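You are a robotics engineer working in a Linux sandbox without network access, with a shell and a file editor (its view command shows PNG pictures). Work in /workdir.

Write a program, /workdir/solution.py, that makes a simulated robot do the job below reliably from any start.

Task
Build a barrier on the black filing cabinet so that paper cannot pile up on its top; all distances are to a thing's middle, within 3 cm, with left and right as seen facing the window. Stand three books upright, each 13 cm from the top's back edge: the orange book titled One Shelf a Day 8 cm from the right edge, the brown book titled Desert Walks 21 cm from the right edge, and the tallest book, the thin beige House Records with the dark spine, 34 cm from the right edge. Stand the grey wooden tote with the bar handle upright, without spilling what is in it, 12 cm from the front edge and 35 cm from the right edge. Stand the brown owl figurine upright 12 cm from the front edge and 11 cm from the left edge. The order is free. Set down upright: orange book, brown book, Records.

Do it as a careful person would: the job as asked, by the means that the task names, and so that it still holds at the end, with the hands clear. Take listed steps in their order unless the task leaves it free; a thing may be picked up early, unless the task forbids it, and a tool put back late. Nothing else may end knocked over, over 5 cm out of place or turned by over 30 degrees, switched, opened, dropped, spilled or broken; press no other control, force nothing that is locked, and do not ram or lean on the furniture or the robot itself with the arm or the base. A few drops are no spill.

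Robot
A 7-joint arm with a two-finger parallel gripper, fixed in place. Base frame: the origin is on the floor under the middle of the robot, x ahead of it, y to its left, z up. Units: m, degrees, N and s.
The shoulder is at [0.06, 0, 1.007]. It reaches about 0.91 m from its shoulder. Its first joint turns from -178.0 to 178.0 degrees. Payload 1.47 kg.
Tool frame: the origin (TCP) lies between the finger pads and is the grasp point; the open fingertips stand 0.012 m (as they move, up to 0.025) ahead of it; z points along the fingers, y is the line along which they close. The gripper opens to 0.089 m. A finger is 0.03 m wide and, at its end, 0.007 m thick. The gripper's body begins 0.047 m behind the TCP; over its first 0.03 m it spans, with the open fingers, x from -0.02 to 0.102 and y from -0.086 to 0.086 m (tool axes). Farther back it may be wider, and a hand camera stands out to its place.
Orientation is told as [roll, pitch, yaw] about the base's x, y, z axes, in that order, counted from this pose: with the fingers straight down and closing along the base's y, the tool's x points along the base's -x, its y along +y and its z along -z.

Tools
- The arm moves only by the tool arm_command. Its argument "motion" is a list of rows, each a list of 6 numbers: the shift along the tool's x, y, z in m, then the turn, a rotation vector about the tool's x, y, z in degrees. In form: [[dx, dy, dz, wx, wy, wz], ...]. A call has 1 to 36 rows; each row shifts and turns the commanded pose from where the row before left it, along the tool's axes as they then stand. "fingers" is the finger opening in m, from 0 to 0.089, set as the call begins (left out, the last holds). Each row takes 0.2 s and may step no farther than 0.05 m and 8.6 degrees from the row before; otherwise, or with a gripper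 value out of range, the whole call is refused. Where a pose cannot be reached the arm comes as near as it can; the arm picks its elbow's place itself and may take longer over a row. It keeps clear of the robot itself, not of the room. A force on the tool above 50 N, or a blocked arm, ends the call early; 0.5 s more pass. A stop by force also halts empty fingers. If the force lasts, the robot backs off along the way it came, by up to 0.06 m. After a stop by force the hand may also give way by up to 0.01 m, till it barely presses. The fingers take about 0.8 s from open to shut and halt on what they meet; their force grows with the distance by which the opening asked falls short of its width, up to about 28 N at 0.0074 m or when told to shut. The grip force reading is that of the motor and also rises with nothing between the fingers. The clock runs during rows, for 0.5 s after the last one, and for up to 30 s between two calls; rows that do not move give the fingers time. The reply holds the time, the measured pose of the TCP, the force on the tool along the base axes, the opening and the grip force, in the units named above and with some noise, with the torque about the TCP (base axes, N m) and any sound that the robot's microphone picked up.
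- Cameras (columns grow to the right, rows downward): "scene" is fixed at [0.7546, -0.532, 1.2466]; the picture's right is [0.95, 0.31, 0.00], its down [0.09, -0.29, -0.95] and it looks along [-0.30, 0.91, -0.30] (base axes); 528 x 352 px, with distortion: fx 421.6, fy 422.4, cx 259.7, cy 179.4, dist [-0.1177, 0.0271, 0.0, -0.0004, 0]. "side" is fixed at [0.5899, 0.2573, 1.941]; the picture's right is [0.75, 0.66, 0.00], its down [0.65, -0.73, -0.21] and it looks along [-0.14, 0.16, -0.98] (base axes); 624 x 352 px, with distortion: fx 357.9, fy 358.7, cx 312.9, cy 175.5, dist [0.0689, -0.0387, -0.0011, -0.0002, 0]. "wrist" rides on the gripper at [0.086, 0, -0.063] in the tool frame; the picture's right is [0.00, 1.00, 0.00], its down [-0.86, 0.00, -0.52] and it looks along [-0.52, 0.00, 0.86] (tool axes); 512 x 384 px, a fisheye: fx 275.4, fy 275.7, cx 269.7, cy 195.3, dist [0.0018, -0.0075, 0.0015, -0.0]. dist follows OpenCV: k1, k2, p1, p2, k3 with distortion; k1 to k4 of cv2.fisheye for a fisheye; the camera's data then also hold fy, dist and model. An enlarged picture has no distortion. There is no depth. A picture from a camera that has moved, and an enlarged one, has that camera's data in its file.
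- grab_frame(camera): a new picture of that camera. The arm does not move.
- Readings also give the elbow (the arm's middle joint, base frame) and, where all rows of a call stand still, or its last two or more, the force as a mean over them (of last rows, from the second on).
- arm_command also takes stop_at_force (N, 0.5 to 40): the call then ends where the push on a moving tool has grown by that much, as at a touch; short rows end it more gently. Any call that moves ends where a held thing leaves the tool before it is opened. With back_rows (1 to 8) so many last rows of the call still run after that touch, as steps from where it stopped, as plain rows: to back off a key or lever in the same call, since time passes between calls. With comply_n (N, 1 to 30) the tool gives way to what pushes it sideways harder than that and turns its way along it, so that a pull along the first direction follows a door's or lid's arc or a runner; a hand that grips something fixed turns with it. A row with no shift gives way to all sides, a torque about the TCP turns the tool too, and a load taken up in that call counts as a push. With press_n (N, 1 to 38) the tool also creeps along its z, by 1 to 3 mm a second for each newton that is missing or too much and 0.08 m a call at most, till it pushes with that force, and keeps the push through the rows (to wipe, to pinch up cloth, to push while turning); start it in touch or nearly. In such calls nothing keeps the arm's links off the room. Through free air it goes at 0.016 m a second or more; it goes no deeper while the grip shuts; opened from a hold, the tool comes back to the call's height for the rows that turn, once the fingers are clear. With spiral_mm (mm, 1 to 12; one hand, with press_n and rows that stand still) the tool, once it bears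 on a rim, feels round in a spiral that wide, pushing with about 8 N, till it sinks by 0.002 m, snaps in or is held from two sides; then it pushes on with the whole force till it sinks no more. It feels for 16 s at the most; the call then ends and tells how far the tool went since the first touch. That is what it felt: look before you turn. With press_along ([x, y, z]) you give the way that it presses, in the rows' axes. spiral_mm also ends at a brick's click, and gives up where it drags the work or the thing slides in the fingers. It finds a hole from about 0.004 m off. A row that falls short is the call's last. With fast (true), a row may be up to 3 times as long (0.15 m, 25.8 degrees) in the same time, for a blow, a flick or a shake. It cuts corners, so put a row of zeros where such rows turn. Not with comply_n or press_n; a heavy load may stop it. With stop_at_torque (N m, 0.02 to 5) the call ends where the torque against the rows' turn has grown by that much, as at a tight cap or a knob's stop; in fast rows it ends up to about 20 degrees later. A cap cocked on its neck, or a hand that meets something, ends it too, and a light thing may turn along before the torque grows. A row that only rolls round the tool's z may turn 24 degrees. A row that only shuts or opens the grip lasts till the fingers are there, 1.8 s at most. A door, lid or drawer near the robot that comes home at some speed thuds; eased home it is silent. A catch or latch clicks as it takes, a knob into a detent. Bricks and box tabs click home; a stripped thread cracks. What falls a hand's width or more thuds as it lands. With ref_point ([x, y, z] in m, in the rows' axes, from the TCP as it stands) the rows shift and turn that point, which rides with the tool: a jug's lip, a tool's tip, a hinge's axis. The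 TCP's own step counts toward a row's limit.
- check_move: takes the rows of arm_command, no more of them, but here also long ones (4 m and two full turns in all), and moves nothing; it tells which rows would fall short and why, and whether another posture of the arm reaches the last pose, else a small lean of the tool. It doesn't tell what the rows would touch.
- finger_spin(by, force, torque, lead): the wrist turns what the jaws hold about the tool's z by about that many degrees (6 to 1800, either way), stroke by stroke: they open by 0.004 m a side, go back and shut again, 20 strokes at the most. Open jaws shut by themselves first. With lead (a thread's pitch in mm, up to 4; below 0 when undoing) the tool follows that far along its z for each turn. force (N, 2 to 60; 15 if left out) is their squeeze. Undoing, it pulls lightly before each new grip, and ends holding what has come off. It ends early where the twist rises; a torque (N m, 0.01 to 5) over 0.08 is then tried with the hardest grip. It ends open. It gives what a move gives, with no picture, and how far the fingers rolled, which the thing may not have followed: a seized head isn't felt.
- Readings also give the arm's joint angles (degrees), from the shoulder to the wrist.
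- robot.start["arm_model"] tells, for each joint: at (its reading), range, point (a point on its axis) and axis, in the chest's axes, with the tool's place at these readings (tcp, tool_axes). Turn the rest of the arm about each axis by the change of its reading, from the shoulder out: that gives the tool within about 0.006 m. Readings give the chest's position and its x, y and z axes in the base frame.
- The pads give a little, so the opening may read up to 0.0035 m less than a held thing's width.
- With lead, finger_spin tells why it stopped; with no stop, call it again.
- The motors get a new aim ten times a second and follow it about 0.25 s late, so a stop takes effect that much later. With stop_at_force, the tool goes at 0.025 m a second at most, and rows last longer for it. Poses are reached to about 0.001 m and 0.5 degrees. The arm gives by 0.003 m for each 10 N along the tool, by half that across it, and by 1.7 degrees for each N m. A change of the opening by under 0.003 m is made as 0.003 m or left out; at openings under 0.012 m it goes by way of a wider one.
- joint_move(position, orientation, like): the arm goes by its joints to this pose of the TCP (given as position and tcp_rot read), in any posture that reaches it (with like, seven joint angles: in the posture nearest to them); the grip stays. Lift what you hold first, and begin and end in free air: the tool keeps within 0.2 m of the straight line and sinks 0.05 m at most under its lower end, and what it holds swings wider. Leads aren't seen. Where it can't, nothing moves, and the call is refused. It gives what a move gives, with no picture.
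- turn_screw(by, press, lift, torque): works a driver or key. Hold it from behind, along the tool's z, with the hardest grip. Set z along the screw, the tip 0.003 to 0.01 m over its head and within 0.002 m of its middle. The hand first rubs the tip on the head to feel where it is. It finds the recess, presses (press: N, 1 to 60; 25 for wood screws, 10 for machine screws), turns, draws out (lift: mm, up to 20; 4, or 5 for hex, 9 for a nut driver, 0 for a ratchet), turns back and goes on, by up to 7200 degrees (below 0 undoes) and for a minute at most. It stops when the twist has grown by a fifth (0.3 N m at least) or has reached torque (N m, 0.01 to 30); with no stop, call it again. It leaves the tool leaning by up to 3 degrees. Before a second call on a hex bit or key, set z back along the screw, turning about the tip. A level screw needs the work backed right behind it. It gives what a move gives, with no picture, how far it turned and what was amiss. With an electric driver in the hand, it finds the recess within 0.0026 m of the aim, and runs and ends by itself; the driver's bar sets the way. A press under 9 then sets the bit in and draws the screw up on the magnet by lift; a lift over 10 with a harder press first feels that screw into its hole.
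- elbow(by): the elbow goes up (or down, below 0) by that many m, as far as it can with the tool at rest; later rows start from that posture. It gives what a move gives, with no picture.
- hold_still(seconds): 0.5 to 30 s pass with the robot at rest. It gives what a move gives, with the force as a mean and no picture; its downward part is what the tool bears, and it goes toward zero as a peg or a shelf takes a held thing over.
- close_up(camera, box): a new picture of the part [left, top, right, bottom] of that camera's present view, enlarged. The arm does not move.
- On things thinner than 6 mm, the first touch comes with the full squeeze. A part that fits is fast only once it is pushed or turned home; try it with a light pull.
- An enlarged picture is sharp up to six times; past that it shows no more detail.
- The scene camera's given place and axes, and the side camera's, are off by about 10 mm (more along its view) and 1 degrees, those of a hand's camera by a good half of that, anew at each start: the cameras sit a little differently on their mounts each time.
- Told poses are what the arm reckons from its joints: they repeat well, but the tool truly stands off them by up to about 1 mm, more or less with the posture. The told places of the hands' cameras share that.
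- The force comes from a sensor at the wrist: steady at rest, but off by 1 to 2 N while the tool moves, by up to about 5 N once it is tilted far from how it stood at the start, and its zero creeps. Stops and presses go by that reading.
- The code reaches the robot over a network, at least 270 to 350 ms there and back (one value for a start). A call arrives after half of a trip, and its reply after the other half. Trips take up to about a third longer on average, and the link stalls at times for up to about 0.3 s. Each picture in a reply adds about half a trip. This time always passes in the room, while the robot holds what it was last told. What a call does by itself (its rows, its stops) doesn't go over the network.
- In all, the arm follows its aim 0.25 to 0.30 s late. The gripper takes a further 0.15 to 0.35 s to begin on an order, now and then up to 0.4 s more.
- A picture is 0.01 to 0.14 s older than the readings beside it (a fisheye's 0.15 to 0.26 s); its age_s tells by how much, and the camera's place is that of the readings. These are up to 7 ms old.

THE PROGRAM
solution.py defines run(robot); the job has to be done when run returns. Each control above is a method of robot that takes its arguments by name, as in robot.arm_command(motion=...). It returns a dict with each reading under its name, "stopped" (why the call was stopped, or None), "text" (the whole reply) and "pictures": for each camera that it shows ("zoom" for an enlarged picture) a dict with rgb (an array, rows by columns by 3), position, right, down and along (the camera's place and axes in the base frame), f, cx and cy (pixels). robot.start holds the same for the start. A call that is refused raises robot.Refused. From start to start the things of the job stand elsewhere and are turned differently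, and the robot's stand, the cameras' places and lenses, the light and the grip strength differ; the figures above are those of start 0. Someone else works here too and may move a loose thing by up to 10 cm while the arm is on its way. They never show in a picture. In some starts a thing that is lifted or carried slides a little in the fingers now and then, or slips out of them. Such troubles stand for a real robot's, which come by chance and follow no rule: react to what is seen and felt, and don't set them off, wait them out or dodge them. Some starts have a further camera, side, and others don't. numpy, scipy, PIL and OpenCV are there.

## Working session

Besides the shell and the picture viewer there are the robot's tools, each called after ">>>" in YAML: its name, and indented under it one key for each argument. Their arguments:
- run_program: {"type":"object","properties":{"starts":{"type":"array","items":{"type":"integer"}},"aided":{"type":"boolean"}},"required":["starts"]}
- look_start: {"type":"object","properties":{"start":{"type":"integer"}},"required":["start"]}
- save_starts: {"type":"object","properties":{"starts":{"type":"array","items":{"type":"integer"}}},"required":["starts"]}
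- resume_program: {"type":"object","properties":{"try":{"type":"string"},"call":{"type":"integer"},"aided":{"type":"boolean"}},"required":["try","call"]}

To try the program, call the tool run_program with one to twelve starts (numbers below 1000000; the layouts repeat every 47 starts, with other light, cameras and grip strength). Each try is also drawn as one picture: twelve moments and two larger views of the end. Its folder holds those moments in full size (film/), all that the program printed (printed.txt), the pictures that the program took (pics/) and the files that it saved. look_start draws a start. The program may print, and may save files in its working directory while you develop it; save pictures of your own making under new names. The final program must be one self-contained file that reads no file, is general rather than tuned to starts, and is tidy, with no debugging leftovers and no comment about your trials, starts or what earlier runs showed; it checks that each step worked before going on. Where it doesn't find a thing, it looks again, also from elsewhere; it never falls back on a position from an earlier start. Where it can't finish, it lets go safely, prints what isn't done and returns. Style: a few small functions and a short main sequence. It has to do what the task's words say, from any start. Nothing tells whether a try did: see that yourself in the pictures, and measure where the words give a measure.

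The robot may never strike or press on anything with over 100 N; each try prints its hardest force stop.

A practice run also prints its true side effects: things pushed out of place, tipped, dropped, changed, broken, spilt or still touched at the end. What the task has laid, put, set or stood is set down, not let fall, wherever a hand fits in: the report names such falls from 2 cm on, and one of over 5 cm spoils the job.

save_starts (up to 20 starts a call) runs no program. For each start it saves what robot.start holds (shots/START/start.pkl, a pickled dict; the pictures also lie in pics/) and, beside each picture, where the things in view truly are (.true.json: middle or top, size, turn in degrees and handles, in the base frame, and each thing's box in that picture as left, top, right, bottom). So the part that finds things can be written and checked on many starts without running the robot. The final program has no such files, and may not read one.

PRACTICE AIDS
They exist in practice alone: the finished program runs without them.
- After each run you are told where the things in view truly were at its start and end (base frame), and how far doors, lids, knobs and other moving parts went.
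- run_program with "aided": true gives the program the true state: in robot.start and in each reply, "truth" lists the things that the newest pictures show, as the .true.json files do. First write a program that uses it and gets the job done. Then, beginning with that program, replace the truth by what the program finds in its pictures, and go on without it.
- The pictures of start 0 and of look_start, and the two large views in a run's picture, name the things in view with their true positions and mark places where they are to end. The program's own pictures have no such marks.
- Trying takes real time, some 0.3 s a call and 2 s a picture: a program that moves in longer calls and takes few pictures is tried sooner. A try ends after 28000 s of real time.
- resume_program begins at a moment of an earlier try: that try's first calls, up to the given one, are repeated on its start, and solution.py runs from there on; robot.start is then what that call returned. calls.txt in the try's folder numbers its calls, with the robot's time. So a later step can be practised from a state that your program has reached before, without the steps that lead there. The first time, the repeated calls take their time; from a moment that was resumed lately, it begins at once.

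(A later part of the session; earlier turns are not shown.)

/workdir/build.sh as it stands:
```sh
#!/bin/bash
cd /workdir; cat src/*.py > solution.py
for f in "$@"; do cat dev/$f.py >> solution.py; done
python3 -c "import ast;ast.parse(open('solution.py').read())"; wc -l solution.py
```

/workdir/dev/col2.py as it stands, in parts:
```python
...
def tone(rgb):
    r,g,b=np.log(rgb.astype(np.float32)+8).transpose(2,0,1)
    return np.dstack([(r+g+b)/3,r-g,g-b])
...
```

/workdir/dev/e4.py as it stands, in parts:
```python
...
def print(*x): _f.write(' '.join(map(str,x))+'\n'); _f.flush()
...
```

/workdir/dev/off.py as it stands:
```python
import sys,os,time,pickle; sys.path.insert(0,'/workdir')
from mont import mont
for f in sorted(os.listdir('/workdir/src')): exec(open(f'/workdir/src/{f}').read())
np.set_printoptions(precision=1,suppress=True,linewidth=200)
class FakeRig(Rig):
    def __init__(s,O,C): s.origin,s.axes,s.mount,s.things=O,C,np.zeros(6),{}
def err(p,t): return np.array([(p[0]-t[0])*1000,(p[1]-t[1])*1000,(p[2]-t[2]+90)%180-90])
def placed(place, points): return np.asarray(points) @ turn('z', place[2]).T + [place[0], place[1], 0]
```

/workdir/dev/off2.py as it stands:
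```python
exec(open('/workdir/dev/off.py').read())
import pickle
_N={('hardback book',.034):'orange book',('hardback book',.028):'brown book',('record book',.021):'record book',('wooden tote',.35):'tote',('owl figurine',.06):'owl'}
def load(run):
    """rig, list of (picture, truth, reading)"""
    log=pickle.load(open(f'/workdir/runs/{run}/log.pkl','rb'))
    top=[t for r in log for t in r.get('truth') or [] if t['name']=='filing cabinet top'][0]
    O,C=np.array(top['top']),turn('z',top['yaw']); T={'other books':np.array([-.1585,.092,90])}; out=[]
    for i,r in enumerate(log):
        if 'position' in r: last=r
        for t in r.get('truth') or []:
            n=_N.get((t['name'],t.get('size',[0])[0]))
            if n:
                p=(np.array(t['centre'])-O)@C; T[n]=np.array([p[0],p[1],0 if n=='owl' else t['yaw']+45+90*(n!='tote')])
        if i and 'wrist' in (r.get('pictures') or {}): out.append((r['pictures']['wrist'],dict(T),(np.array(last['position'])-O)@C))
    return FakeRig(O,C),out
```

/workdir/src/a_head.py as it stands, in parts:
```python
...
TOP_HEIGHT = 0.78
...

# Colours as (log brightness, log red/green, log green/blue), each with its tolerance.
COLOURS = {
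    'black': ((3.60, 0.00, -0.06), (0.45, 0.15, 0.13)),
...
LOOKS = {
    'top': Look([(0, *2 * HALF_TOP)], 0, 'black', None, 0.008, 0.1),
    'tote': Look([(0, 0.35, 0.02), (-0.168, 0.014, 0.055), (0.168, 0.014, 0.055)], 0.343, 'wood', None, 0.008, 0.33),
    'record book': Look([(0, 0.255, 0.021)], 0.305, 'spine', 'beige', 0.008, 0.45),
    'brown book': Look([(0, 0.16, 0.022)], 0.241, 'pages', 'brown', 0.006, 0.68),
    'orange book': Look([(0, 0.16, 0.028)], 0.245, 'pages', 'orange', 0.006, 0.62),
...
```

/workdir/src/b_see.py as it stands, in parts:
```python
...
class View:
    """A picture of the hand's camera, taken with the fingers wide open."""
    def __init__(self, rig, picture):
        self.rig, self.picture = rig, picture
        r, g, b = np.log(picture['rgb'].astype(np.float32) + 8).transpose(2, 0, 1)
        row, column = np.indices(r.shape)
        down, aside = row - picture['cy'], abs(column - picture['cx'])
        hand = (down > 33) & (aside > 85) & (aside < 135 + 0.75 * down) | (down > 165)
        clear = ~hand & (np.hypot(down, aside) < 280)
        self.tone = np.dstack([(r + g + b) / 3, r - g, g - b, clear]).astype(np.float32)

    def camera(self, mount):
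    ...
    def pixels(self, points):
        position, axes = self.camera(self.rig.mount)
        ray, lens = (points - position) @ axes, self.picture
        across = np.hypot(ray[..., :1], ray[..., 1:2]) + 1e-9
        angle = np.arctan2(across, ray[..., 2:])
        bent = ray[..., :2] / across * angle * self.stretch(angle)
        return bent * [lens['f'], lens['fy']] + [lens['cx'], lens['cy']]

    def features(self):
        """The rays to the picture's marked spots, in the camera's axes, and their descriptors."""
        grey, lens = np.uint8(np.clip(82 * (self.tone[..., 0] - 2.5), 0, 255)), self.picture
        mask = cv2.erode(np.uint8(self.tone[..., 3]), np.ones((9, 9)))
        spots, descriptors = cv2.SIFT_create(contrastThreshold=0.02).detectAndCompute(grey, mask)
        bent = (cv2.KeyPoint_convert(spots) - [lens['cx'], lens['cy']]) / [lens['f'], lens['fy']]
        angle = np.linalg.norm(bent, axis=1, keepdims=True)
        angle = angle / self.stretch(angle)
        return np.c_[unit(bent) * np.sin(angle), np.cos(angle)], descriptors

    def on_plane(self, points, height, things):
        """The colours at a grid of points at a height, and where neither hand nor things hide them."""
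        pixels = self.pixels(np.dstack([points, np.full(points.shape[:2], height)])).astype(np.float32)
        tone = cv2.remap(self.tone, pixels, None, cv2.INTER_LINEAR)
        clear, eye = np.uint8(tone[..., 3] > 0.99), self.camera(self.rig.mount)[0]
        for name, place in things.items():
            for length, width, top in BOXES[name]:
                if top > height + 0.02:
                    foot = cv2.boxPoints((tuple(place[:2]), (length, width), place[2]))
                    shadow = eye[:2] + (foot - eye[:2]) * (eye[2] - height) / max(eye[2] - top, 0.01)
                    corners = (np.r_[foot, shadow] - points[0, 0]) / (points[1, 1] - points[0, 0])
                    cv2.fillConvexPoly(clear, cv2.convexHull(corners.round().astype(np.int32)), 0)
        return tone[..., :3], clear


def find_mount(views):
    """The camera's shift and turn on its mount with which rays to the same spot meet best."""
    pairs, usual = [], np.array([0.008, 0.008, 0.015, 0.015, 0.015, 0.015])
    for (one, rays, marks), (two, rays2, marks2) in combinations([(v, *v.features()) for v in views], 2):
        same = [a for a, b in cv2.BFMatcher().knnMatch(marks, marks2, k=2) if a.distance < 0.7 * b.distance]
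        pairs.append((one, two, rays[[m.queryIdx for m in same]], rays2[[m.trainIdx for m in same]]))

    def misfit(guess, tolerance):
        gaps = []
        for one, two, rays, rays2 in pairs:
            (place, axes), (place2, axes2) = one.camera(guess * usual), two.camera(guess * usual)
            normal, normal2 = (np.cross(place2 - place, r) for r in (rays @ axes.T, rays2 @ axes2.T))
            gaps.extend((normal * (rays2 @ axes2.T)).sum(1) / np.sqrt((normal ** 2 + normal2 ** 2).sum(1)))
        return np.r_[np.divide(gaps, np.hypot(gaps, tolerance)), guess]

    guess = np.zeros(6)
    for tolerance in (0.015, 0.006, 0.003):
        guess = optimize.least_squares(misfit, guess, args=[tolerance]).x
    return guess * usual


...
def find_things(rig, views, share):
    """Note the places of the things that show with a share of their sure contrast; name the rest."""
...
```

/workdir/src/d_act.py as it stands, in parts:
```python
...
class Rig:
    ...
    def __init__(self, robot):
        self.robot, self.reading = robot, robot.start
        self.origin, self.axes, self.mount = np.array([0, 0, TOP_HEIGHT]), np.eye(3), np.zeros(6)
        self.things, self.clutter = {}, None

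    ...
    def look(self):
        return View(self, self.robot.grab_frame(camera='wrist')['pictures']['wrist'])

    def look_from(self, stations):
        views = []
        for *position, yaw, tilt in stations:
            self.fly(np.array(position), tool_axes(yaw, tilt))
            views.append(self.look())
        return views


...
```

View /workdir/v/o.png

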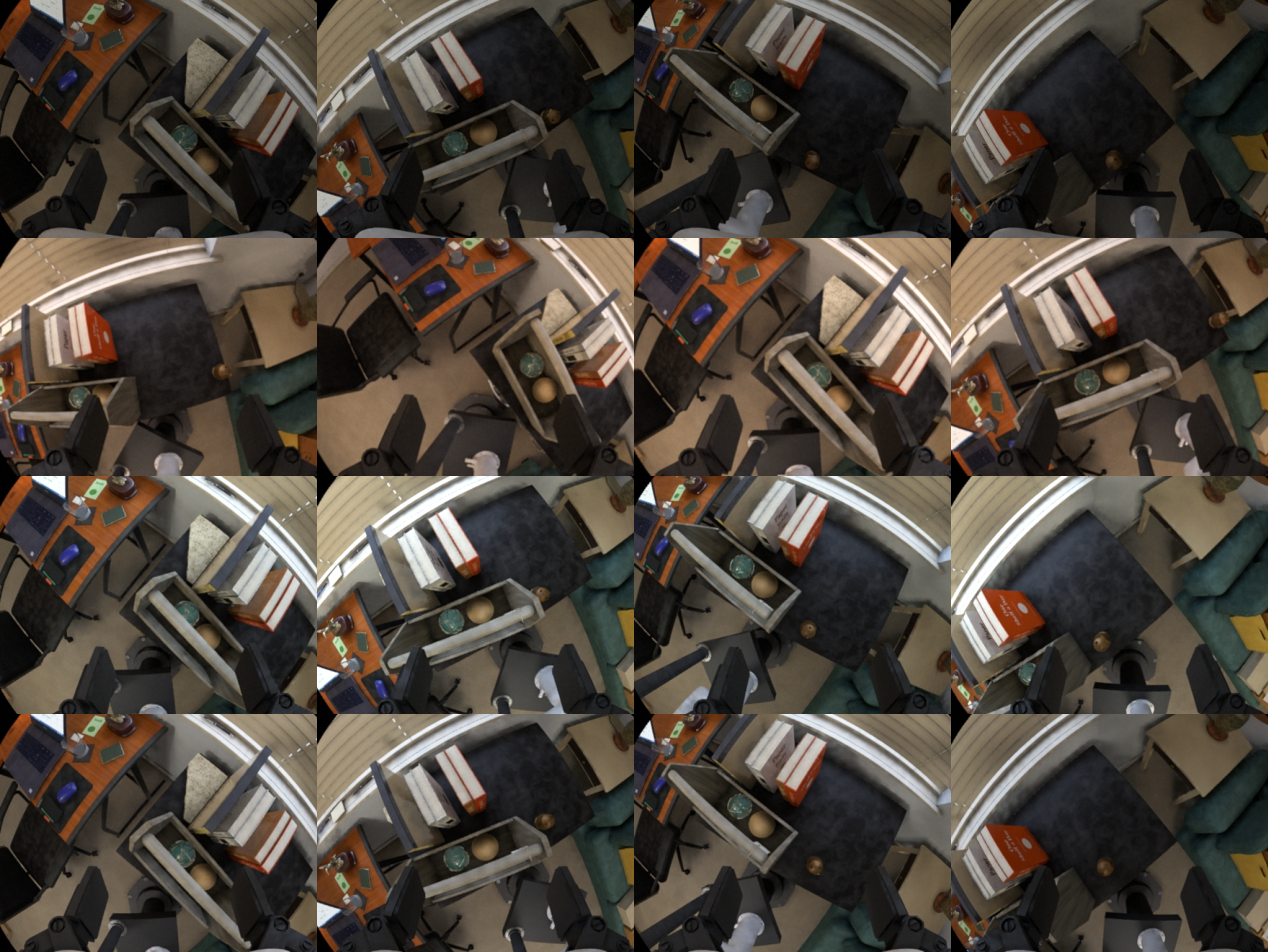

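```bash
cd /workdir && cat dev/c7.py; cat > dev/w1.py <<'EOF'
exec(open('/workdir/dev/off2.py').read())
import glob
np.set_printoptions(precision=2)
D={}
for run in sorted(glob.glob('runs/010_*')+glob.glob('runs/011_*')+glob.glob('runs/013_*')):
    if not os.path.exists(run+'/log.pkl'): continue
    log=pickle.load(open(run+'/log.pkl','rb'))
    pics=[(i,r) for i,r in enumerate(log) if i and 'wrist' in (r.get('pictures') or {})]
    st=[r['rig'] for r in log if 'rig' in r and r['rig'][3]]
    print(run,len(pics),len(st))
EOF
python3 dev/w1.py; ls shots | wc -l
```

```text
exec(open('/workdir/dev/off2.py').read())
M=pickle.load(open('/workdir/dev/mounts.pkl','rb')); ims=[]
_m=match; S=[]
def match(*a):
    r=_m(*a); S.append((a[0],*r)); return r
def test(tag,rig,views,T):
    S.clear(); t0=time.time(); miss=find_things(rig,views,1)
    print(f'{tag:3s}',*[f'{n[:3]} {sc:.2f} {str(err(p,T[n]).round().astype(int)):13s}' for n,p,sc in S[1::2]],miss,'%.1fs'%(time.time()-t0),flush=True)
    ims.append(cv2.cvtColor(np.uint8(rig.clutter*200+50*(abs(FLOOR_PLAN)<HALF_TOP).all(-1))[::-1],cv2.COLOR_GRAY2BGR))
for run in list(M):
    rig,w=load(run); rig.mount=M[run]
    test(run[9:],rig,[View(rig,p) for p,_,_ in w],w[4][1])
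rig,w=load('009_start13'); rig.mount=pickle.load(open('/workdir/dev/m13.pkl','rb'))
for i in (4,19,24,44,59,69,74,89,94): test(str(i),rig,[View(rig,p) for p,_,_ in w[i-3:i+1]],w[i][1])
mont(ims,'/workdir/v/o.png',5)
for i in range(5,len(w),5):
    T=w[i][1]; n=min(GRIPS,key=lambda n:np.linalg.norm(T[n][:2]-w[i][2][:2])+abs(GRIPS[n].height+.08-w[i][2][2])); rig.look=lambda:View(rig,w[i][0]); s=f'{i} {n:12s}'
    for d in ([0,0,0],[.03,0,0],[0,.03,0],[-.03,0,0],[0,-.03,0]):
        rig.things=dict(T); rig.things[n]=T[n]+d; S.clear(); ok=still_there(rig,n); s+=f' | {ok!s:5} {S[0][2]:.2f} {S[1][2]:.2f}'
        if not any(d): s+=f' {err(S[1][1],T[n])}'
    print(s)
runs/010_start1 7 0
runs/010_start11 7 0
runs/010_start19 7 0
runs/010_start23 7 0
runs/010_start25 7 0
runs/010_start28 7 0
runs/010_start3 7 0
runs/010_start33 7 0
runs/010_start36 7 0
runs/010_start7 7 0
runs/011_start11 75 291
runs/011_start7 229 813
runs/013_start102 49 195
runs/013_start120 51 192
runs/013_start133 42 68
runs/013_start156 77 317
runs/013_start54 60 239
49
```

```bash
cd /workdir && cat > dev/data2.py <<'EOF'
exec(open('/workdir/dev/off2.py').read())
import glob
T0={'tote':np.array([-.155,-.127,-8]),'record book':np.array([-.233,.103,90]),'brown book':np.array([-.0735,.092,90]),'orange book':np.array([-.041,.089,90]),'other books':np.array([-.1585,.092,90])}
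def sets():
    """name, rig, first pictures, 7 station pictures, things, log"""
    M=pickle.load(open('/workdir/dev/mounts.pkl','rb'))
    for run in M:
        rig,w=load(run); rig.mount=M[run]; yield run,rig,[],[p for p,_,_ in w],w[4][1],pickle.load(open(f'/workdir/runs/{run}/log.pkl','rb'))
    for f in sorted(glob.glob('/workdir/runs/01[13-9]_*/log.pkl')+glob.glob('/workdir/runs/02*/log.pkl')):
        log=pickle.load(open(f,'rb'))
        k=next((i for i,r in enumerate(log) if 'rig' in r and r['rig'][3]),None)
        if k is None: continue
        O,C,m,T=log[k]['rig']; rig=FakeRig(O,C); rig.mount=m
        pics=[r['pictures']['wrist'] for r in log[1:k] if 'wrist' in (r.get('pictures') or {})]
        yield f.split('/')[-2],rig,pics[:-7],pics[-7:],{**T0,**T},log
EOF
cat > dev/w1.py <<'EOF'
exec(open('/workdir/dev/data2.py').read())
np.set_printoptions(precision=2)
R=[]
for run,rig,first,pics,T,log in sets():
    V=[View(rig,p) for p in pics]; row=[]
    for n in ('orange book','tote','record book'):
        lk=LOOKS[n]; pts=placed(T[n],np.c_[np.linspace(-.06,.06,25),np.zeros(25),np.full(25,lk.height)])
        row.append(np.median(np.concatenate([cv2.remap(v.tone,v.pixels(pts[None]).astype(np.float32),None,cv2.INTER_LINEAR)[0] for v in V])[:,:3],axis=0))
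    a=np.concatenate([v.tone[v.tone[...,3]>0][:,:3] for v in V])
    row.append(a.mean(0)); row.append(a[a[:,0]>np.percentile(a[:,0],90)].mean(0))
    s=np.log(log[0]['pictures']['wrist']['rgb'][-14:,200:340].astype(float)+8).mean((0,1)); row.append([s.mean(),s[0]-s[1],s[1]-s[2]])
    s=np.mean([v.tone[-14:,200:340,:3].mean((0,1)) for v in V],axis=0); row.append(s)
    R.append(row); print(f'{run[4:]:9s}',*[np.array(r) for r in row])
R=np.array(R); print('mean',*R.mean(0))
for j,nm in ((3,'mean'),(4,'bright'),(5,'hand0'),(6,'hand')): print(nm,'resid',*(R[:,:3]-R[:,j:j+1]).std(0))
print('raw',*R[:,:3].std(0))
EOF
python3 dev/w1.py
```

```text
start1    [5.26 0.03 0.04] [4.85 0.05 0.08] [ 4.35 -0.01 -0.1 ] [4.22 0.09 0.13] [5.22 0.02 0.03] [4.87 0.06 0.11] [4.37 0.04 0.09]
start3    [5.37 0.04 0.06] [4.98 0.06 0.09] [ 4.42  0.   -0.08] [4.34 0.1  0.15] [5.31 0.04 0.05] [4.87 0.06 0.11] [4.49 0.06 0.11]
start7    [ 5.38 -0.01  0.04] [4.99 0.02 0.09] [ 4.45 -0.05 -0.1 ] [4.34 0.04 0.12] [ 5.32 -0.01  0.04] [4.97 0.   0.08] [4.51 0.   0.09]
start11   [5.42 0.04 0.07] [5.05 0.07 0.1 ] [ 4.51  0.   -0.07] [4.32 0.11 0.15] [5.34 0.05 0.07] [4.57 0.06 0.09] [4.34 0.06 0.11]
start19   [5.34 0.05 0.06] [4.97 0.07 0.1 ] [ 4.4   0.   -0.08] [4.26 0.11 0.15] [5.32 0.05 0.07] [4.7  0.09 0.11] [4.72 0.06 0.07]
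start23   [5.4  0.02 0.05] [5.   0.03 0.07] [ 4.48 -0.02 -0.09] [4.31 0.07 0.13] [5.34 0.01 0.04] [4.42 0.07 0.16] [4.41 0.02 0.08]
start25   [5.4  0.04 0.04] [5.01 0.07 0.1 ] [ 4.49  0.   -0.1 ] [4.34 0.1  0.14] [5.35 0.04 0.05] [4.89 0.08 0.13] [4.42 0.07 0.11]
start28   [5.47 0.02 0.06] [5.07 0.04 0.09] [ 4.53 -0.02 -0.09] [4.39 0.07 0.14] [5.39 0.02 0.06] [4.9  0.03 0.1 ] [4.42 0.03 0.11]
start33   [5.48 0.01 0.02] [5.07 0.05 0.08] [ 4.56 -0.03 -0.12] [4.4  0.07 0.11] [5.39 0.01 0.03] [4.77 0.03 0.08] [4.47 0.04 0.09]
start36   [5.32 0.03 0.05] [4.94 0.06 0.09] [ 4.39 -0.   -0.09] [4.25 0.09 0.13] [5.26 0.03 0.04] [4.99 0.06 0.1 ] [4.36 0.04 0.09]
start11   [5.4  0.04 0.06] [5.04 0.06 0.08] [ 4.51  0.   -0.07] [4.32 0.1  0.15] [5.35 0.04 0.06] [4.57 0.06 0.09] [4.26 0.07 0.12]
start7    [ 5.41 -0.01  0.04] [5.03 0.01 0.07] [ 4.47 -0.05 -0.1 ] [4.37 0.04 0.12] [ 5.36 -0.01  0.04] [4.97 0.   0.08] [4.45 0.01 0.1 ]
start102  [5.37 0.04 0.07] [4.99 0.05 0.08] [ 4.43  0.   -0.08] [4.35 0.09 0.14] [5.34 0.03 0.06] [5.01 0.03 0.06] [4.43 0.05 0.1 ]
start120  [5.36 0.1  0.09] [5.04 0.1  0.09] [ 4.45  0.06 -0.05] [4.31 0.16 0.17] [5.31 0.09 0.08] [4.81 0.14 0.17] [4.37 0.12 0.14]
start133  [5.02 0.03 0.06] [4.62 0.06 0.12] [ 4.13 -0.01 -0.08] [3.91 0.09 0.15] [4.98 0.03 0.07] [4.31 0.04 0.1 ] [3.92 0.05 0.12]
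start156  [5.26 0.02 0.04] [4.9  0.03 0.05] [ 4.33 -0.02 -0.11] [4.22 0.07 0.1 ] [5.23 0.01 0.03] [4.71 0.02 0.05] [4.26 0.03 0.07]
start54   [ 5.44 -0.02  0.02] [5.02 0.   0.04] [ 4.56 -0.05 -0.12] [4.37 0.04 0.1 ] [ 5.39 -0.01  0.03] [ 4.76 -0.    0.06] [4.31 0.02 0.09]
mean [5.36 0.03 0.05] [4.97 0.05 0.08] [ 4.44 -0.01 -0.09] [4.29 0.08 0.13] [5.31 0.03 0.05] [4.77 0.05 0.1 ] [4.38 0.05 0.1 ]
mean resid [0.03 0.   0.01] [0.03 0.01 0.01] [0.04 0.01 0.01]
bright resid [0.02 0.   0.01] [0.03 0.01 0.01] [0.02 0.01 0.01]
hand0 resid [0.18 0.02 0.03] [0.18 0.02 0.03] [0.19 0.02 0.03]
hand resid [0.12 0.01 0.02] [0.12 0.01 0.02] [0.13 0.01 0.01]
raw [0.1  0.03 0.02] [0.11 0.02 0.02] [0.1  0.03 0.02]
```

>>> save_starts:
  starts: [500,501,502,503,504,505,506,507,508,509,510,511,512,513,515,516,517,518,519,520]

```text
shots/500: start.pkl, pics/000_scene.true.json, pics/000_wrist.true.json, pics/000_side.true.json
shots/501: start.pkl, pics/000_scene.true.json, pics/000_wrist.true.json, pics/000_side.true.json
shots/502: start.pkl, pics/000_scene.true.json, pics/000_wrist.true.json, pics/000_side.true.json
shots/503: start.pkl, pics/000_scene.true.json, pics/000_wrist.true.json, pics/000_side.true.json
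shots/504: start.pkl, pics/000_scene.true.json, pics/000_wrist.true.json, pics/000_side.true.json
shots/505: start.pkl, pics/000_scene.true.json, pics/000_wrist.true.json, pics/000_side.true.json
start 506: the simulator could not run this start; take another
shots/507: start.pkl, pics/000_scene.true.json, pics/000_wrist.true.json, pics/000_side.true.json
shots/508: start.pkl, pics/000_scene.true.json, pics/000_wrist.true.json, pics/000_side.true.json
shots/509: start.pkl, pics/000_scene.true.json, pics/000_wrist.true.json, pics/000_side.true.json
shots/510: start.pkl, pics/000_scene.true.json, pics/000_wrist.true.json, pics/000_side.true.json
shots/511: start.pkl, pics/000_scene.true.json, pics/000_wrist.true.json, pics/000_side.true.json
shots/512: start.pkl, pics/000_scene.true.json, pics/000_wrist.true.json, pics/000_side.true.json
shots/513: start.pkl, pics/000_scene.true.json, pics/000_wrist.true.json, pics/000_side.true.json
shots/515: start.pkl, pics/000_scene.true.json, pics/000_wrist.true.json, pics/000_side.true.json
shots/516: start.pkl, pics/000_scene.true.json, pics/000_wrist.true.json, pics/000_side.true.json
shots/517: start.pkl, pics/000_scene.true.json, pics/000_wrist.true.json, pics/000_side.true.json
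shots/518: start.pkl, pics/000_scene.true.json, pics/000_wrist.true.json, pics/000_side.true.json
shots/519: start.pkl, pics/000_scene.true.json, pics/000_wrist.true.json, pics/000_side.true.json
shots/520: start.pkl, pics/000_scene.true.json, pics/000_wrist.true.json, pics/000_side.true.json
```

```bash
cd /workdir && cat > dev/w2.py <<'EOF'
exec(open('/workdir/dev/data2.py').read())
np.set_printoptions(precision=2)
R=[]
for f in glob.glob('shots/*/start.pkl'):
    s=pickle.load(open(f,'rb')); v=View(None,s['pictures']['wrist']); a=v.tone[v.tone[...,3]>0][:,:3]
    g=cv2.cvtColor(s['pictures']['wrist']['rgb'],cv2.COLOR_RGB2GRAY).astype(float)
    R.append((int(f.split('/')[1]),a.mean(0),a[a[:,0]>np.percentile(a[:,0],90)].mean(0),np.abs(cv2.Laplacian(g,-1))[100:200,150:350].mean(),s['pictures']['wrist']['rgb']))
R.sort(key=lambda r:r[2][0])
print(len(R)); print(np.array([r[2][0] for r in R])); print(np.sort([r[2][1] for r in R])); print(np.sort([r[2][2] for r in R]))
pick=R[:4]+R[-2:]; R.sort(key=lambda r:r[2][1]); pick+=[R[0],R[-1],R[-2]]; R.sort(key=lambda r:r[3]); pick+=[R[0],R[1],R[-1]]
print([r[0] for r in pick])
cv2.imwrite('v/o.png',np.vstack([np.hstack([cv2.resize(r[4][...,::-1],None,fx=.62,fy=.62,interpolation=cv2.INTER_AREA) for r in pick[i:i+4]]) for i in (0,4,8)]))
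# per view: does the exposure follow the content?
for run,rig,first,pics,T,log in sets():
    if first:
        V=[View(rig,p) for p in first+pics]; o=[]
        for v in V:
            a=v.tone[v.tone[...,3]>0][:,:3]; o.append(a[a[:,0]>np.percentile(a[:,0],90)].mean(0)[0])
        a=np.concatenate([v.tone[v.tone[...,3]>0][:,:3] for v in V[:2]])
        lk=LOOKS['orange book']; pts=placed(T['orange book'],np.c_[np.linspace(-.06,.06,25),np.zeros(25),np.full(25,lk.height)])
        print(run,np.array(o),a[a[:,0]>np.percentile(a[:,0],90)].mean(0),np.array([np.median(cv2.remap(v.tone,v.pixels(pts[None]).astype(np.float32),None,cv2.INTER_LINEAR)[0,:,0]) for v in V]))
EOF
python3 dev/w2.py
```

```text
68
[4.58 4.61 4.67 4.68 4.74 4.74 4.76 4.77 4.78 4.79 4.81 4.82 4.84 4.85 4.86 4.86 4.87 4.87 4.87 4.88 4.88 4.88 4.89 4.9  4.9  4.9  4.92 4.93 4.93 4.93 4.94 4.97 4.97 4.98 4.98 4.99 5.01 5.01 5.03
 5.04 5.04 5.04 5.05 5.05 5.05 5.06 5.07 5.07 5.1  5.11 5.11 5.14 5.14 5.15 5.16 5.17 5.17 5.18 5.19 5.21 5.21 5.21 5.22 5.26 5.27 5.27 5.33 5.46]
[-0.01  0.01  0.01  0.01  0.02  0.02  0.02  0.02  0.03  0.03  0.03  0.03  0.04  0.04  0.04  0.04  0.04  0.04  0.04  0.04  0.04  0.04  0.04  0.04  0.05  0.05  0.05  0.05  0.05  0.05  0.05  0.05  0.05
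  0.05  0.05  0.05  0.06  0.06  0.06  0.06  0.06  0.06  0.06  0.06  0.06  0.07  0.07  0.07  0.07  0.07  0.07  0.07  0.07  0.08  0.08  0.08  0.08  0.08  0.08  0.08  0.08  0.09  0.09  0.1   0.1   0.1
  0.12  0.12]
[0.04 0.04 0.05 0.05 0.05 0.05 0.05 0.06 0.06 0.06 0.06 0.07 0.07 0.07 0.07 0.07 0.08 0.08 0.08 0.08 0.08 0.08 0.08 0.08 0.08 0.08 0.09 0.09 0.09 0.09 0.09 0.09 0.09 0.09 0.09 0.09 0.09 0.09 0.1
 0.1  0.1  0.1  0.11 0.11 0.11 0.11 0.11 0.11 0.11 0.12 0.12 0.12 0.13 0.14 0.14 0.14 0.14 0.14 0.14 0.15 0.15 0.15 0.16 0.16 0.16 0.17 0.18 0.19]
[504, 15, 500, 505, 20001, 518, 511, 4, 43, 3, 16, 519]
011_start11 [5.36 5.29 5.44 5.39 5.41 5.28 5.33 5.13 5.38] [5.33 0.04 0.07] [5.44 5.46 5.49 5.4  5.47 5.37 5.34 5.37 5.42]
011_start7 [5.34 5.33 5.41 5.34 5.39 5.29 5.4  5.16 5.44] [ 5.34 -0.01  0.04] [5.45 5.35 5.41 5.35 5.43 5.41 5.4  5.34 5.46]
013_start102 [5.51 5.38 5.38 5.39 5.33 5.33 5.37 5.11 5.35] [5.46 0.02 0.04] [5.53 5.37 5.36 5.41 5.37 5.4  5.34 5.29 5.37]
013_start120 [5.39 5.39 5.3  5.2  5.38 5.3  5.29 5.29 5.41 5.16 5.26] [5.39 0.08 0.07] [5.39 5.4  5.38 5.34 5.41 5.31 5.36 5.4  5.45 0.   5.3 ]
013_start133 [5.03 5.07 4.96 5.01 4.94 5.08 4.91 4.97 5.11 4.79 4.97] [5.05 0.02 0.04] [5.06 5.01 5.1  4.96 4.86 5.03 4.98 5.07 5.14 4.99 4.99]
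013_start156 [5.29 5.27 5.29 5.29 5.25 5.13 5.25 5.02 5.26] [5.28 0.02 0.03] [5.37 5.27 5.28 5.27 5.31 5.2  5.24 5.25 5.27]
013_start54 [5.37 5.47 5.4  5.47 5.32 5.38 5.49 5.17 5.39] [ 5.42 -0.02  0.01] [5.44 5.46 5.38 5.52 5.38 5.5  5.51 5.43 5.42]
```

View /workdir/v/o.png

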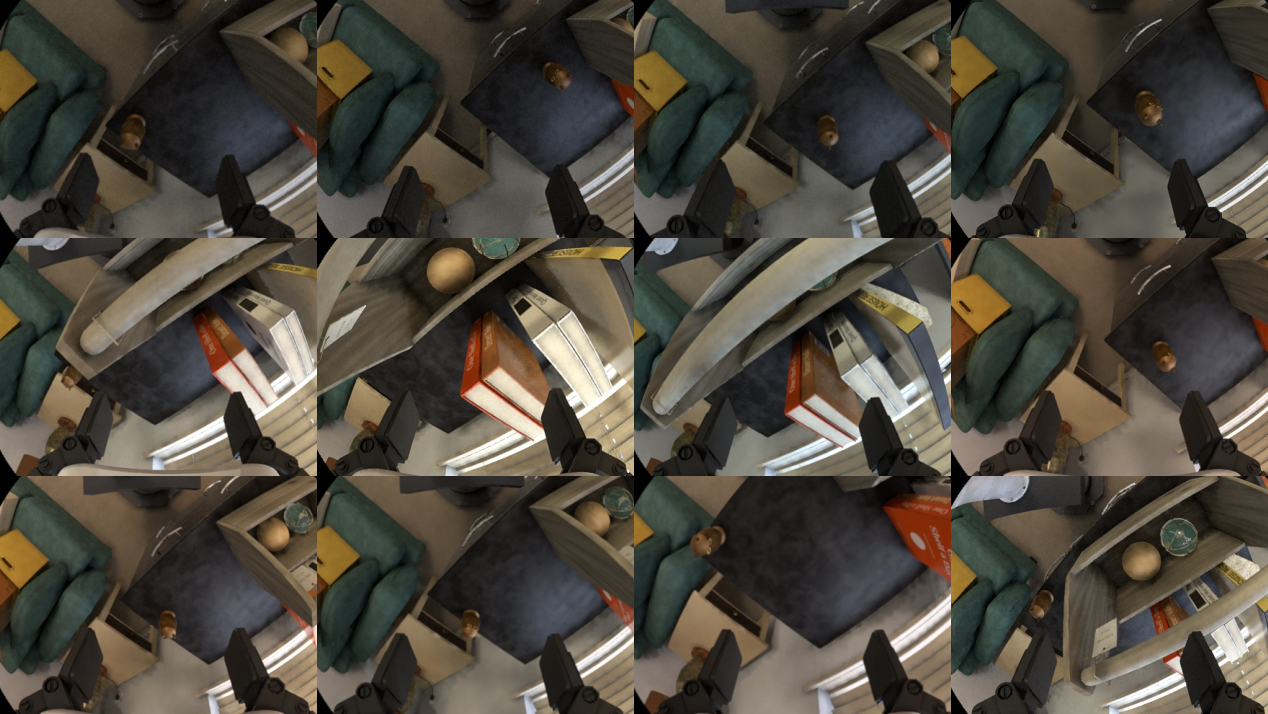

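```bash
cd /workdir && cat > dev/sub.py <<'EOF'
def sub(f,a,b):
    f='/workdir/src/'+f; s=open(f).read(); assert s.count(a)==1,(f,a,s.count(a)); open(f,'w').write(s.replace(a,b))
EOF
python3 - <<'EOF'
exec(open('dev/sub.py').read())
sub('a_head.py',"# Colours as (log brightness, log red/green, log green/blue), each with its tolerance.\n",
"# Colours as (log brightness, log red/green, log green/blue), each with its tolerance, for pictures\n# whose brightest tenth is WHITE.\nWHITE = np.float32([206, 200, 191])\n")
sub('b_see.py','''        r, g, b = np.log(picture['rgb'].astype(np.float32) + 8).transpose(2, 0, 1)
        row, column = np.indices(r.shape)
''','''        self.rig, self.picture, self.rgb = rig, picture, np.float32(picture['rgb'])
        row, column = np.indices(self.rgb.shape[:2])
''')
sub('b_see.py','''        self.rig, self.picture = rig, picture
''','')
sub('b_see.py','''        clear = ~hand & (np.hypot(down, aside) < 280)
        self.tone = np.dstack([(r + g + b) / 3, r - g, g - b, clear]).astype(np.float32)
''','''        self.clear = ~hand & (np.hypot(down, aside) < 280)

    def tone(self):
        r, g, b = np.log(self.rgb * self.rig.gain + 8).transpose(2, 0, 1)
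        return np.dstack([(r + g + b) / 3, r - g, g - b, self.clear])
''')
sub('b_see.py',"82 * (self.tone[..., 0] - 2.5)","82 * (self.tone()[..., 0] - 2.5)")
sub('b_see.py',"cv2.erode(np.uint8(self.tone[..., 3]),","cv2.erode(np.uint8(self.clear),")
sub('b_see.py',"cv2.remap(self.tone, pixels","cv2.remap(self.tone(), pixels")
sub('b_see.py','''def find_mount(views):''','''def find_gain(views):
    """The factors for red, green and blue that undo the camera's exposure and colour cast."""
    pixels = np.concatenate([view.rgb[view.clear] for view in views])
    brightness = pixels.sum(1)
    return WHITE / pixels[brightness >= np.percentile(brightness, 90)].mean(0)


def find_mount(views):''')
sub('d_act.py','''        self.origin, self.axes, self.mount = np.array([0, 0, TOP_HEIGHT]), np.eye(3), np.zeros(6)
''','''        self.origin, self.axes = np.array([0, 0, TOP_HEIGHT]), np.eye(3)
        self.mount, self.gain = np.zeros(6), np.ones(3, np.float32)
''')
sub('d_act.py','''            views.append(self.look())
        return views''','''            views.append(self.look())
        self.gain = find_gain(views)
        return views''')
EOF
cat > dev/w3.py <<'EOF'
exec(open('/workdir/dev/data2.py').read())
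_m=match; S=[]
def match(*a):
    r=_m(*a); S.append((a[0],*r)); return r
for run,rig,first,pics,T,log in sets():
    V=[View(rig,p) for p in pics[:4]]; rig.gain=find_gain(V); S.clear(); t0=time.time(); miss=find_things(rig,V,1)
    s=f'{run[4:]:9s} g{rig.gain.mean():.2f} '+' '.join(f'{n[:3]} {sc:.2f} e{np.linalg.norm(err(p,T[n])[:2]):.0f}' for n,p,sc in S[1::2])+f' {miss} {rig.clutter.sum()} {time.time()-t0:.0f}s'
    p,sc=match('top',[View(rig,p) for p in first+pics],{},(0,0,0),.016,2,.002); s+=f' top {sc:.2f} {err(p,np.zeros(3))}'
    if first:
        V=[View(rig,p) for p in first[:2]]; rig.gain=find_gain(V); rig.mount=np.zeros(6); p,sc=match('top',V,{},(0.05,0,10),.24,32,.008); s+=f' first {sc:.2f} {err(p,np.zeros(3))}'
    print(s,flush=True)
EOF
python3 dev/w3.py; grep -h TOP runs/013_start120/out.txt
```

```text
start1    g1.09 tot 0.55 e2 rec 0.82 e3 bro 0.92 e1 ora 0.89 e2 oth 0.63 e2 owl 0.43 e5 [] 872 3s top 0.21 [0. 2. 0.]
start3    g1.02 tot 0.55 e2 rec 0.75 e1 bro 0.91 e3 ora 0.92 e2 oth 0.65 e3 owl 0.40 e2 [] 923 3s top 0.20 [-4. -2.  0.]
start7    g0.98 tot 0.55 e3 rec 0.73 e2 bro 0.91 e0 ora 0.94 e0 oth 0.63 e1 owl 0.59 e3 [] 890 3s top 0.25 [-4.  2.  0.]
start11   g0.96 tot 0.54 e2 rec 0.81 e2 bro 0.90 e1 ora 0.87 e1 oth 0.62 e1 owl 0.45 e0 [] 925 3s top 0.21 [-2.  0.  0.]
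start19   g0.99 tot 0.56 e1 rec 0.80 e3 bro 0.98 e0 ora 0.93 e0 oth 0.63 e1 owl 0.48 e2 [] 859 3s top 0.22 [-2.  0.  0.]
start23   g0.93 tot 0.57 e1 rec 0.79 e1 bro 0.98 e3 ora 0.97 e2 oth 0.66 e3 owl 0.42 e1 [] 922 3s top 0.22 [-6. -2.  0.]
start25   g0.94 tot 0.55 e5 rec 0.79 e5 bro 0.92 e3 ora 0.89 e2 oth 0.64 e2 owl 0.48 e5 [] 894 3s top 0.22 [-4.  4.  0.]
start28   g0.92 tot 0.56 e2 rec 0.74 e2 bro 0.91 e2 ora 0.87 e1 oth 0.62 e1 owl 0.57 e3 [] 907 2s top 0.23 [-6.  0.  0.]
start33   g0.92 tot 0.52 e3 rec 0.73 e3 bro 0.92 e1 ora 0.92 e2 oth 0.61 e1 owl 0.31 e5 [] 930 3s top 0.23 [-2.  0.  0.]
start36   g1.03 tot 0.58 e3 rec 0.83 e3 bro 0.92 e1 ora 0.89 e1 oth 0.64 e2 owl 0.47 e1 [] 844 3s top 0.20 [-2.  0.  0.]
start11   g0.93 tot 0.54 e0 rec 0.79 e0 bro 0.92 e0 ora 0.94 e0 oth 0.63 e0 owl 0.49 e1 [] 950 3s top 0.21 [0. 0. 0.] first 0.18 [-6.   0.  -0.2]
start7    g0.95 tot 0.54 e2 rec 0.80 e0 bro 0.87 e0 ora 0.92 e0 oth 0.64 e1 owl 0.54 e1 [] 945 3s top 0.25 [0. 0. 0.] first 0.22 [-6.   0.  -0.2]
start102  g0.96 tot 0.56 e0 rec 0.78 e1 bro 0.86 e0 ora 0.89 e1 oth 0.63 e0 owl 0.49 e0 [] 924 3s top 0.22 [0. 0. 0.] first 0.13 [ 2.   0.  -0.2]
start120  g1.00 tot 0.55 e1 rec 0.79 e1 bro 0.84 e1 ora 0.89 e0 oth 0.62 e0 owl 0.40 e3 [] 961 3s top 0.18 [2.  0.  0.4] first 0.12 [10.   8.  -0.2]
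start133  g1.42 tot 0.53 e7 rec 0.72 e0 bro 0.89 e3 ora 0.91 e2 oth 0.63 e3 owl 0.47 e0 [] 852 3s top 0.18 [-2.   0.  -0.4] first 0.12 [10.   8.  -0.2]
start156  g1.07 tot 0.54 e3 rec 0.76 e1 bro 0.89 e1 ora 0.92 e0 oth 0.64 e0 owl 0.52 e0 [] 910 2s top 0.24 [0. 0. 0.] first 0.22 [ 2.   8.  -0.2]
start54   g0.92 tot 0.53 e2 rec 0.72 e1 bro 0.78 e1 ora 0.87 e0 oth 0.60 e1 owl 0.53 e0 [] 927 3s top 0.26 [0. 0. 0.] first 0.19 [ 2.  -8.  -0.2]
TOP (array([  0.384,   0.381, -45.2  ]), np.float32(0.09594545))
TOP (array([  0.384,   0.381, -45.106]), np.float32(0.122870296))
TOP (array([-0.008,  0.   ,  0.   ]), np.float32(0.120184846))
TOP (array([-0.004, -0.002,  0.   ]), np.float32(0.13149627))
```

```bash
cd /workdir && python3 - <<'EOF'
exec(open('dev/sub.py').read())
sub('a_head.py',"0, 'black', None, 0.008, 0.1)","0, 'black', None, 0.008, 0.08)")
EOF
./build.sh hook; for s in 54 156; do echo $s; grep -h "PLAN\|LASTLOOK.*False\|REFU" runs/013_start$s/out.txt | cut -c1-130; done
```

```text
630 solution.py
54
PLAN owl [-0.285 -0.135] None 1.5s
PLAN tote [0.2  0.02] (38, array([0.205, 0.022, 0.335]), 'yaw', -8, 2, 'tilt', 28) 5.8s
PLAN owl [-0.285 -0.135] (41, array([-0.287, -0.14 ,  0.058]), 'yaw', 135, 135, 'tilt', 20) 1.1s
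PLAN orange book [0.315 0.125] None 1.1s
PLAN tote [ 0.21  -0.165] (20, array([ 0.206, -0.167,  0.335]), 'yaw', 2, 2, 'tilt', 28) 1.9s
PLAN tote [ 0.21  -0.165] (10, array([ 0.207, -0.166,  0.335]), 'yaw', 3, 3, 'tilt', 0) 2.2s
PLAN orange book [0.315 0.125] (36, array([0.31 , 0.118, 0.23 ]), 'yaw', 90, 90, 'tilt', 20) 1.3s
PLAN brown book [0.185 0.125] (27, array([0.188, 0.121, 0.226]), 'yaw', 90, 90, 'tilt', 10) 1.8s
PLAN brown book [0.185 0.125] (8, array([0.189, 0.125, 0.226]), 'yaw', 90, 90, 'tilt', 20) 2.1s
PLAN record book [0.055 0.125] (57, array([0.059, 0.123, 0.286]), 'yaw', 90, 90, 'tilt', 36) 1.1s
PLAN tote [ 0.045 -0.135] (17, array([ 0.05 , -0.133,  0.335]), 'yaw', 3, -2, 'tilt', 0) 3.6s
156
PLAN owl [-0.285 -0.135] None 1.5s
PLAN tote [0.2  0.02] None 4.7s
PLAN owl [ 0.335 -0.205] (21, array([ 0.338, -0.206,  0.058]), 'yaw', 0, 0, 'tilt', 20) 1.6s
PLAN tote [0.2  0.02] (39, array([0.197, 0.014, 0.335]), 'yaw', -8, 2, 'tilt', 15) 4.9s
PLAN tote [0.2  0.02] (37, array([0.205, 0.016, 0.335]), 'yaw', 2, 2, 'tilt', 28) 3.8s
PLAN tote [0.2  0.02] (33, array([0.204, 0.019, 0.335]), 'yaw', 7, 2, 'tilt', 28) 2.7s
PLAN owl [-0.285 -0.135] (63, array([-0.281, -0.137,  0.058]), 'yaw', 135, 135, 'tilt', 20) 0.6s
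PLAN owl [-0.285 -0.135] (35, array([-0.285, -0.139,  0.058]), 'yaw', 135, 135, 'tilt', 20) 0.7s
PLAN orange book [0.315 0.125] None 0.9s
PLAN tote [ 0.21  -0.165] (20, array([ 0.215, -0.169,  0.335]), 'yaw', 2, 2, 'tilt', 28) 1.7s
PLAN tote [ 0.21  -0.165] (7, array([ 0.209, -0.16 ,  0.335]), 'yaw', 2, 2, 'tilt', 0) 2.8s
PLAN orange book [0.315 0.125] (36, array([0.312, 0.128, 0.23 ]), 'yaw', 90, 90, 'tilt', 20) 1.1s
PLAN brown book [0.185 0.125] (27, array([0.189, 0.122, 0.226]), 'yaw', 90, 90, 'tilt', 10) 2.6s
PLAN brown book [0.185 0.125] (24, array([0.188, 0.122, 0.226]), 'yaw', 90, 90, 'tilt', 10) 1.9s
PLAN record book [0.055 0.125] (57, array([0.05 , 0.124, 0.286]), 'yaw', 90, 90, 'tilt', 36) 2.5s
PLAN tote [ 0.045 -0.135] (18, array([ 0.043, -0.137,  0.335]), 'yaw', 3, 3, 'tilt', 0) 4.4s
```

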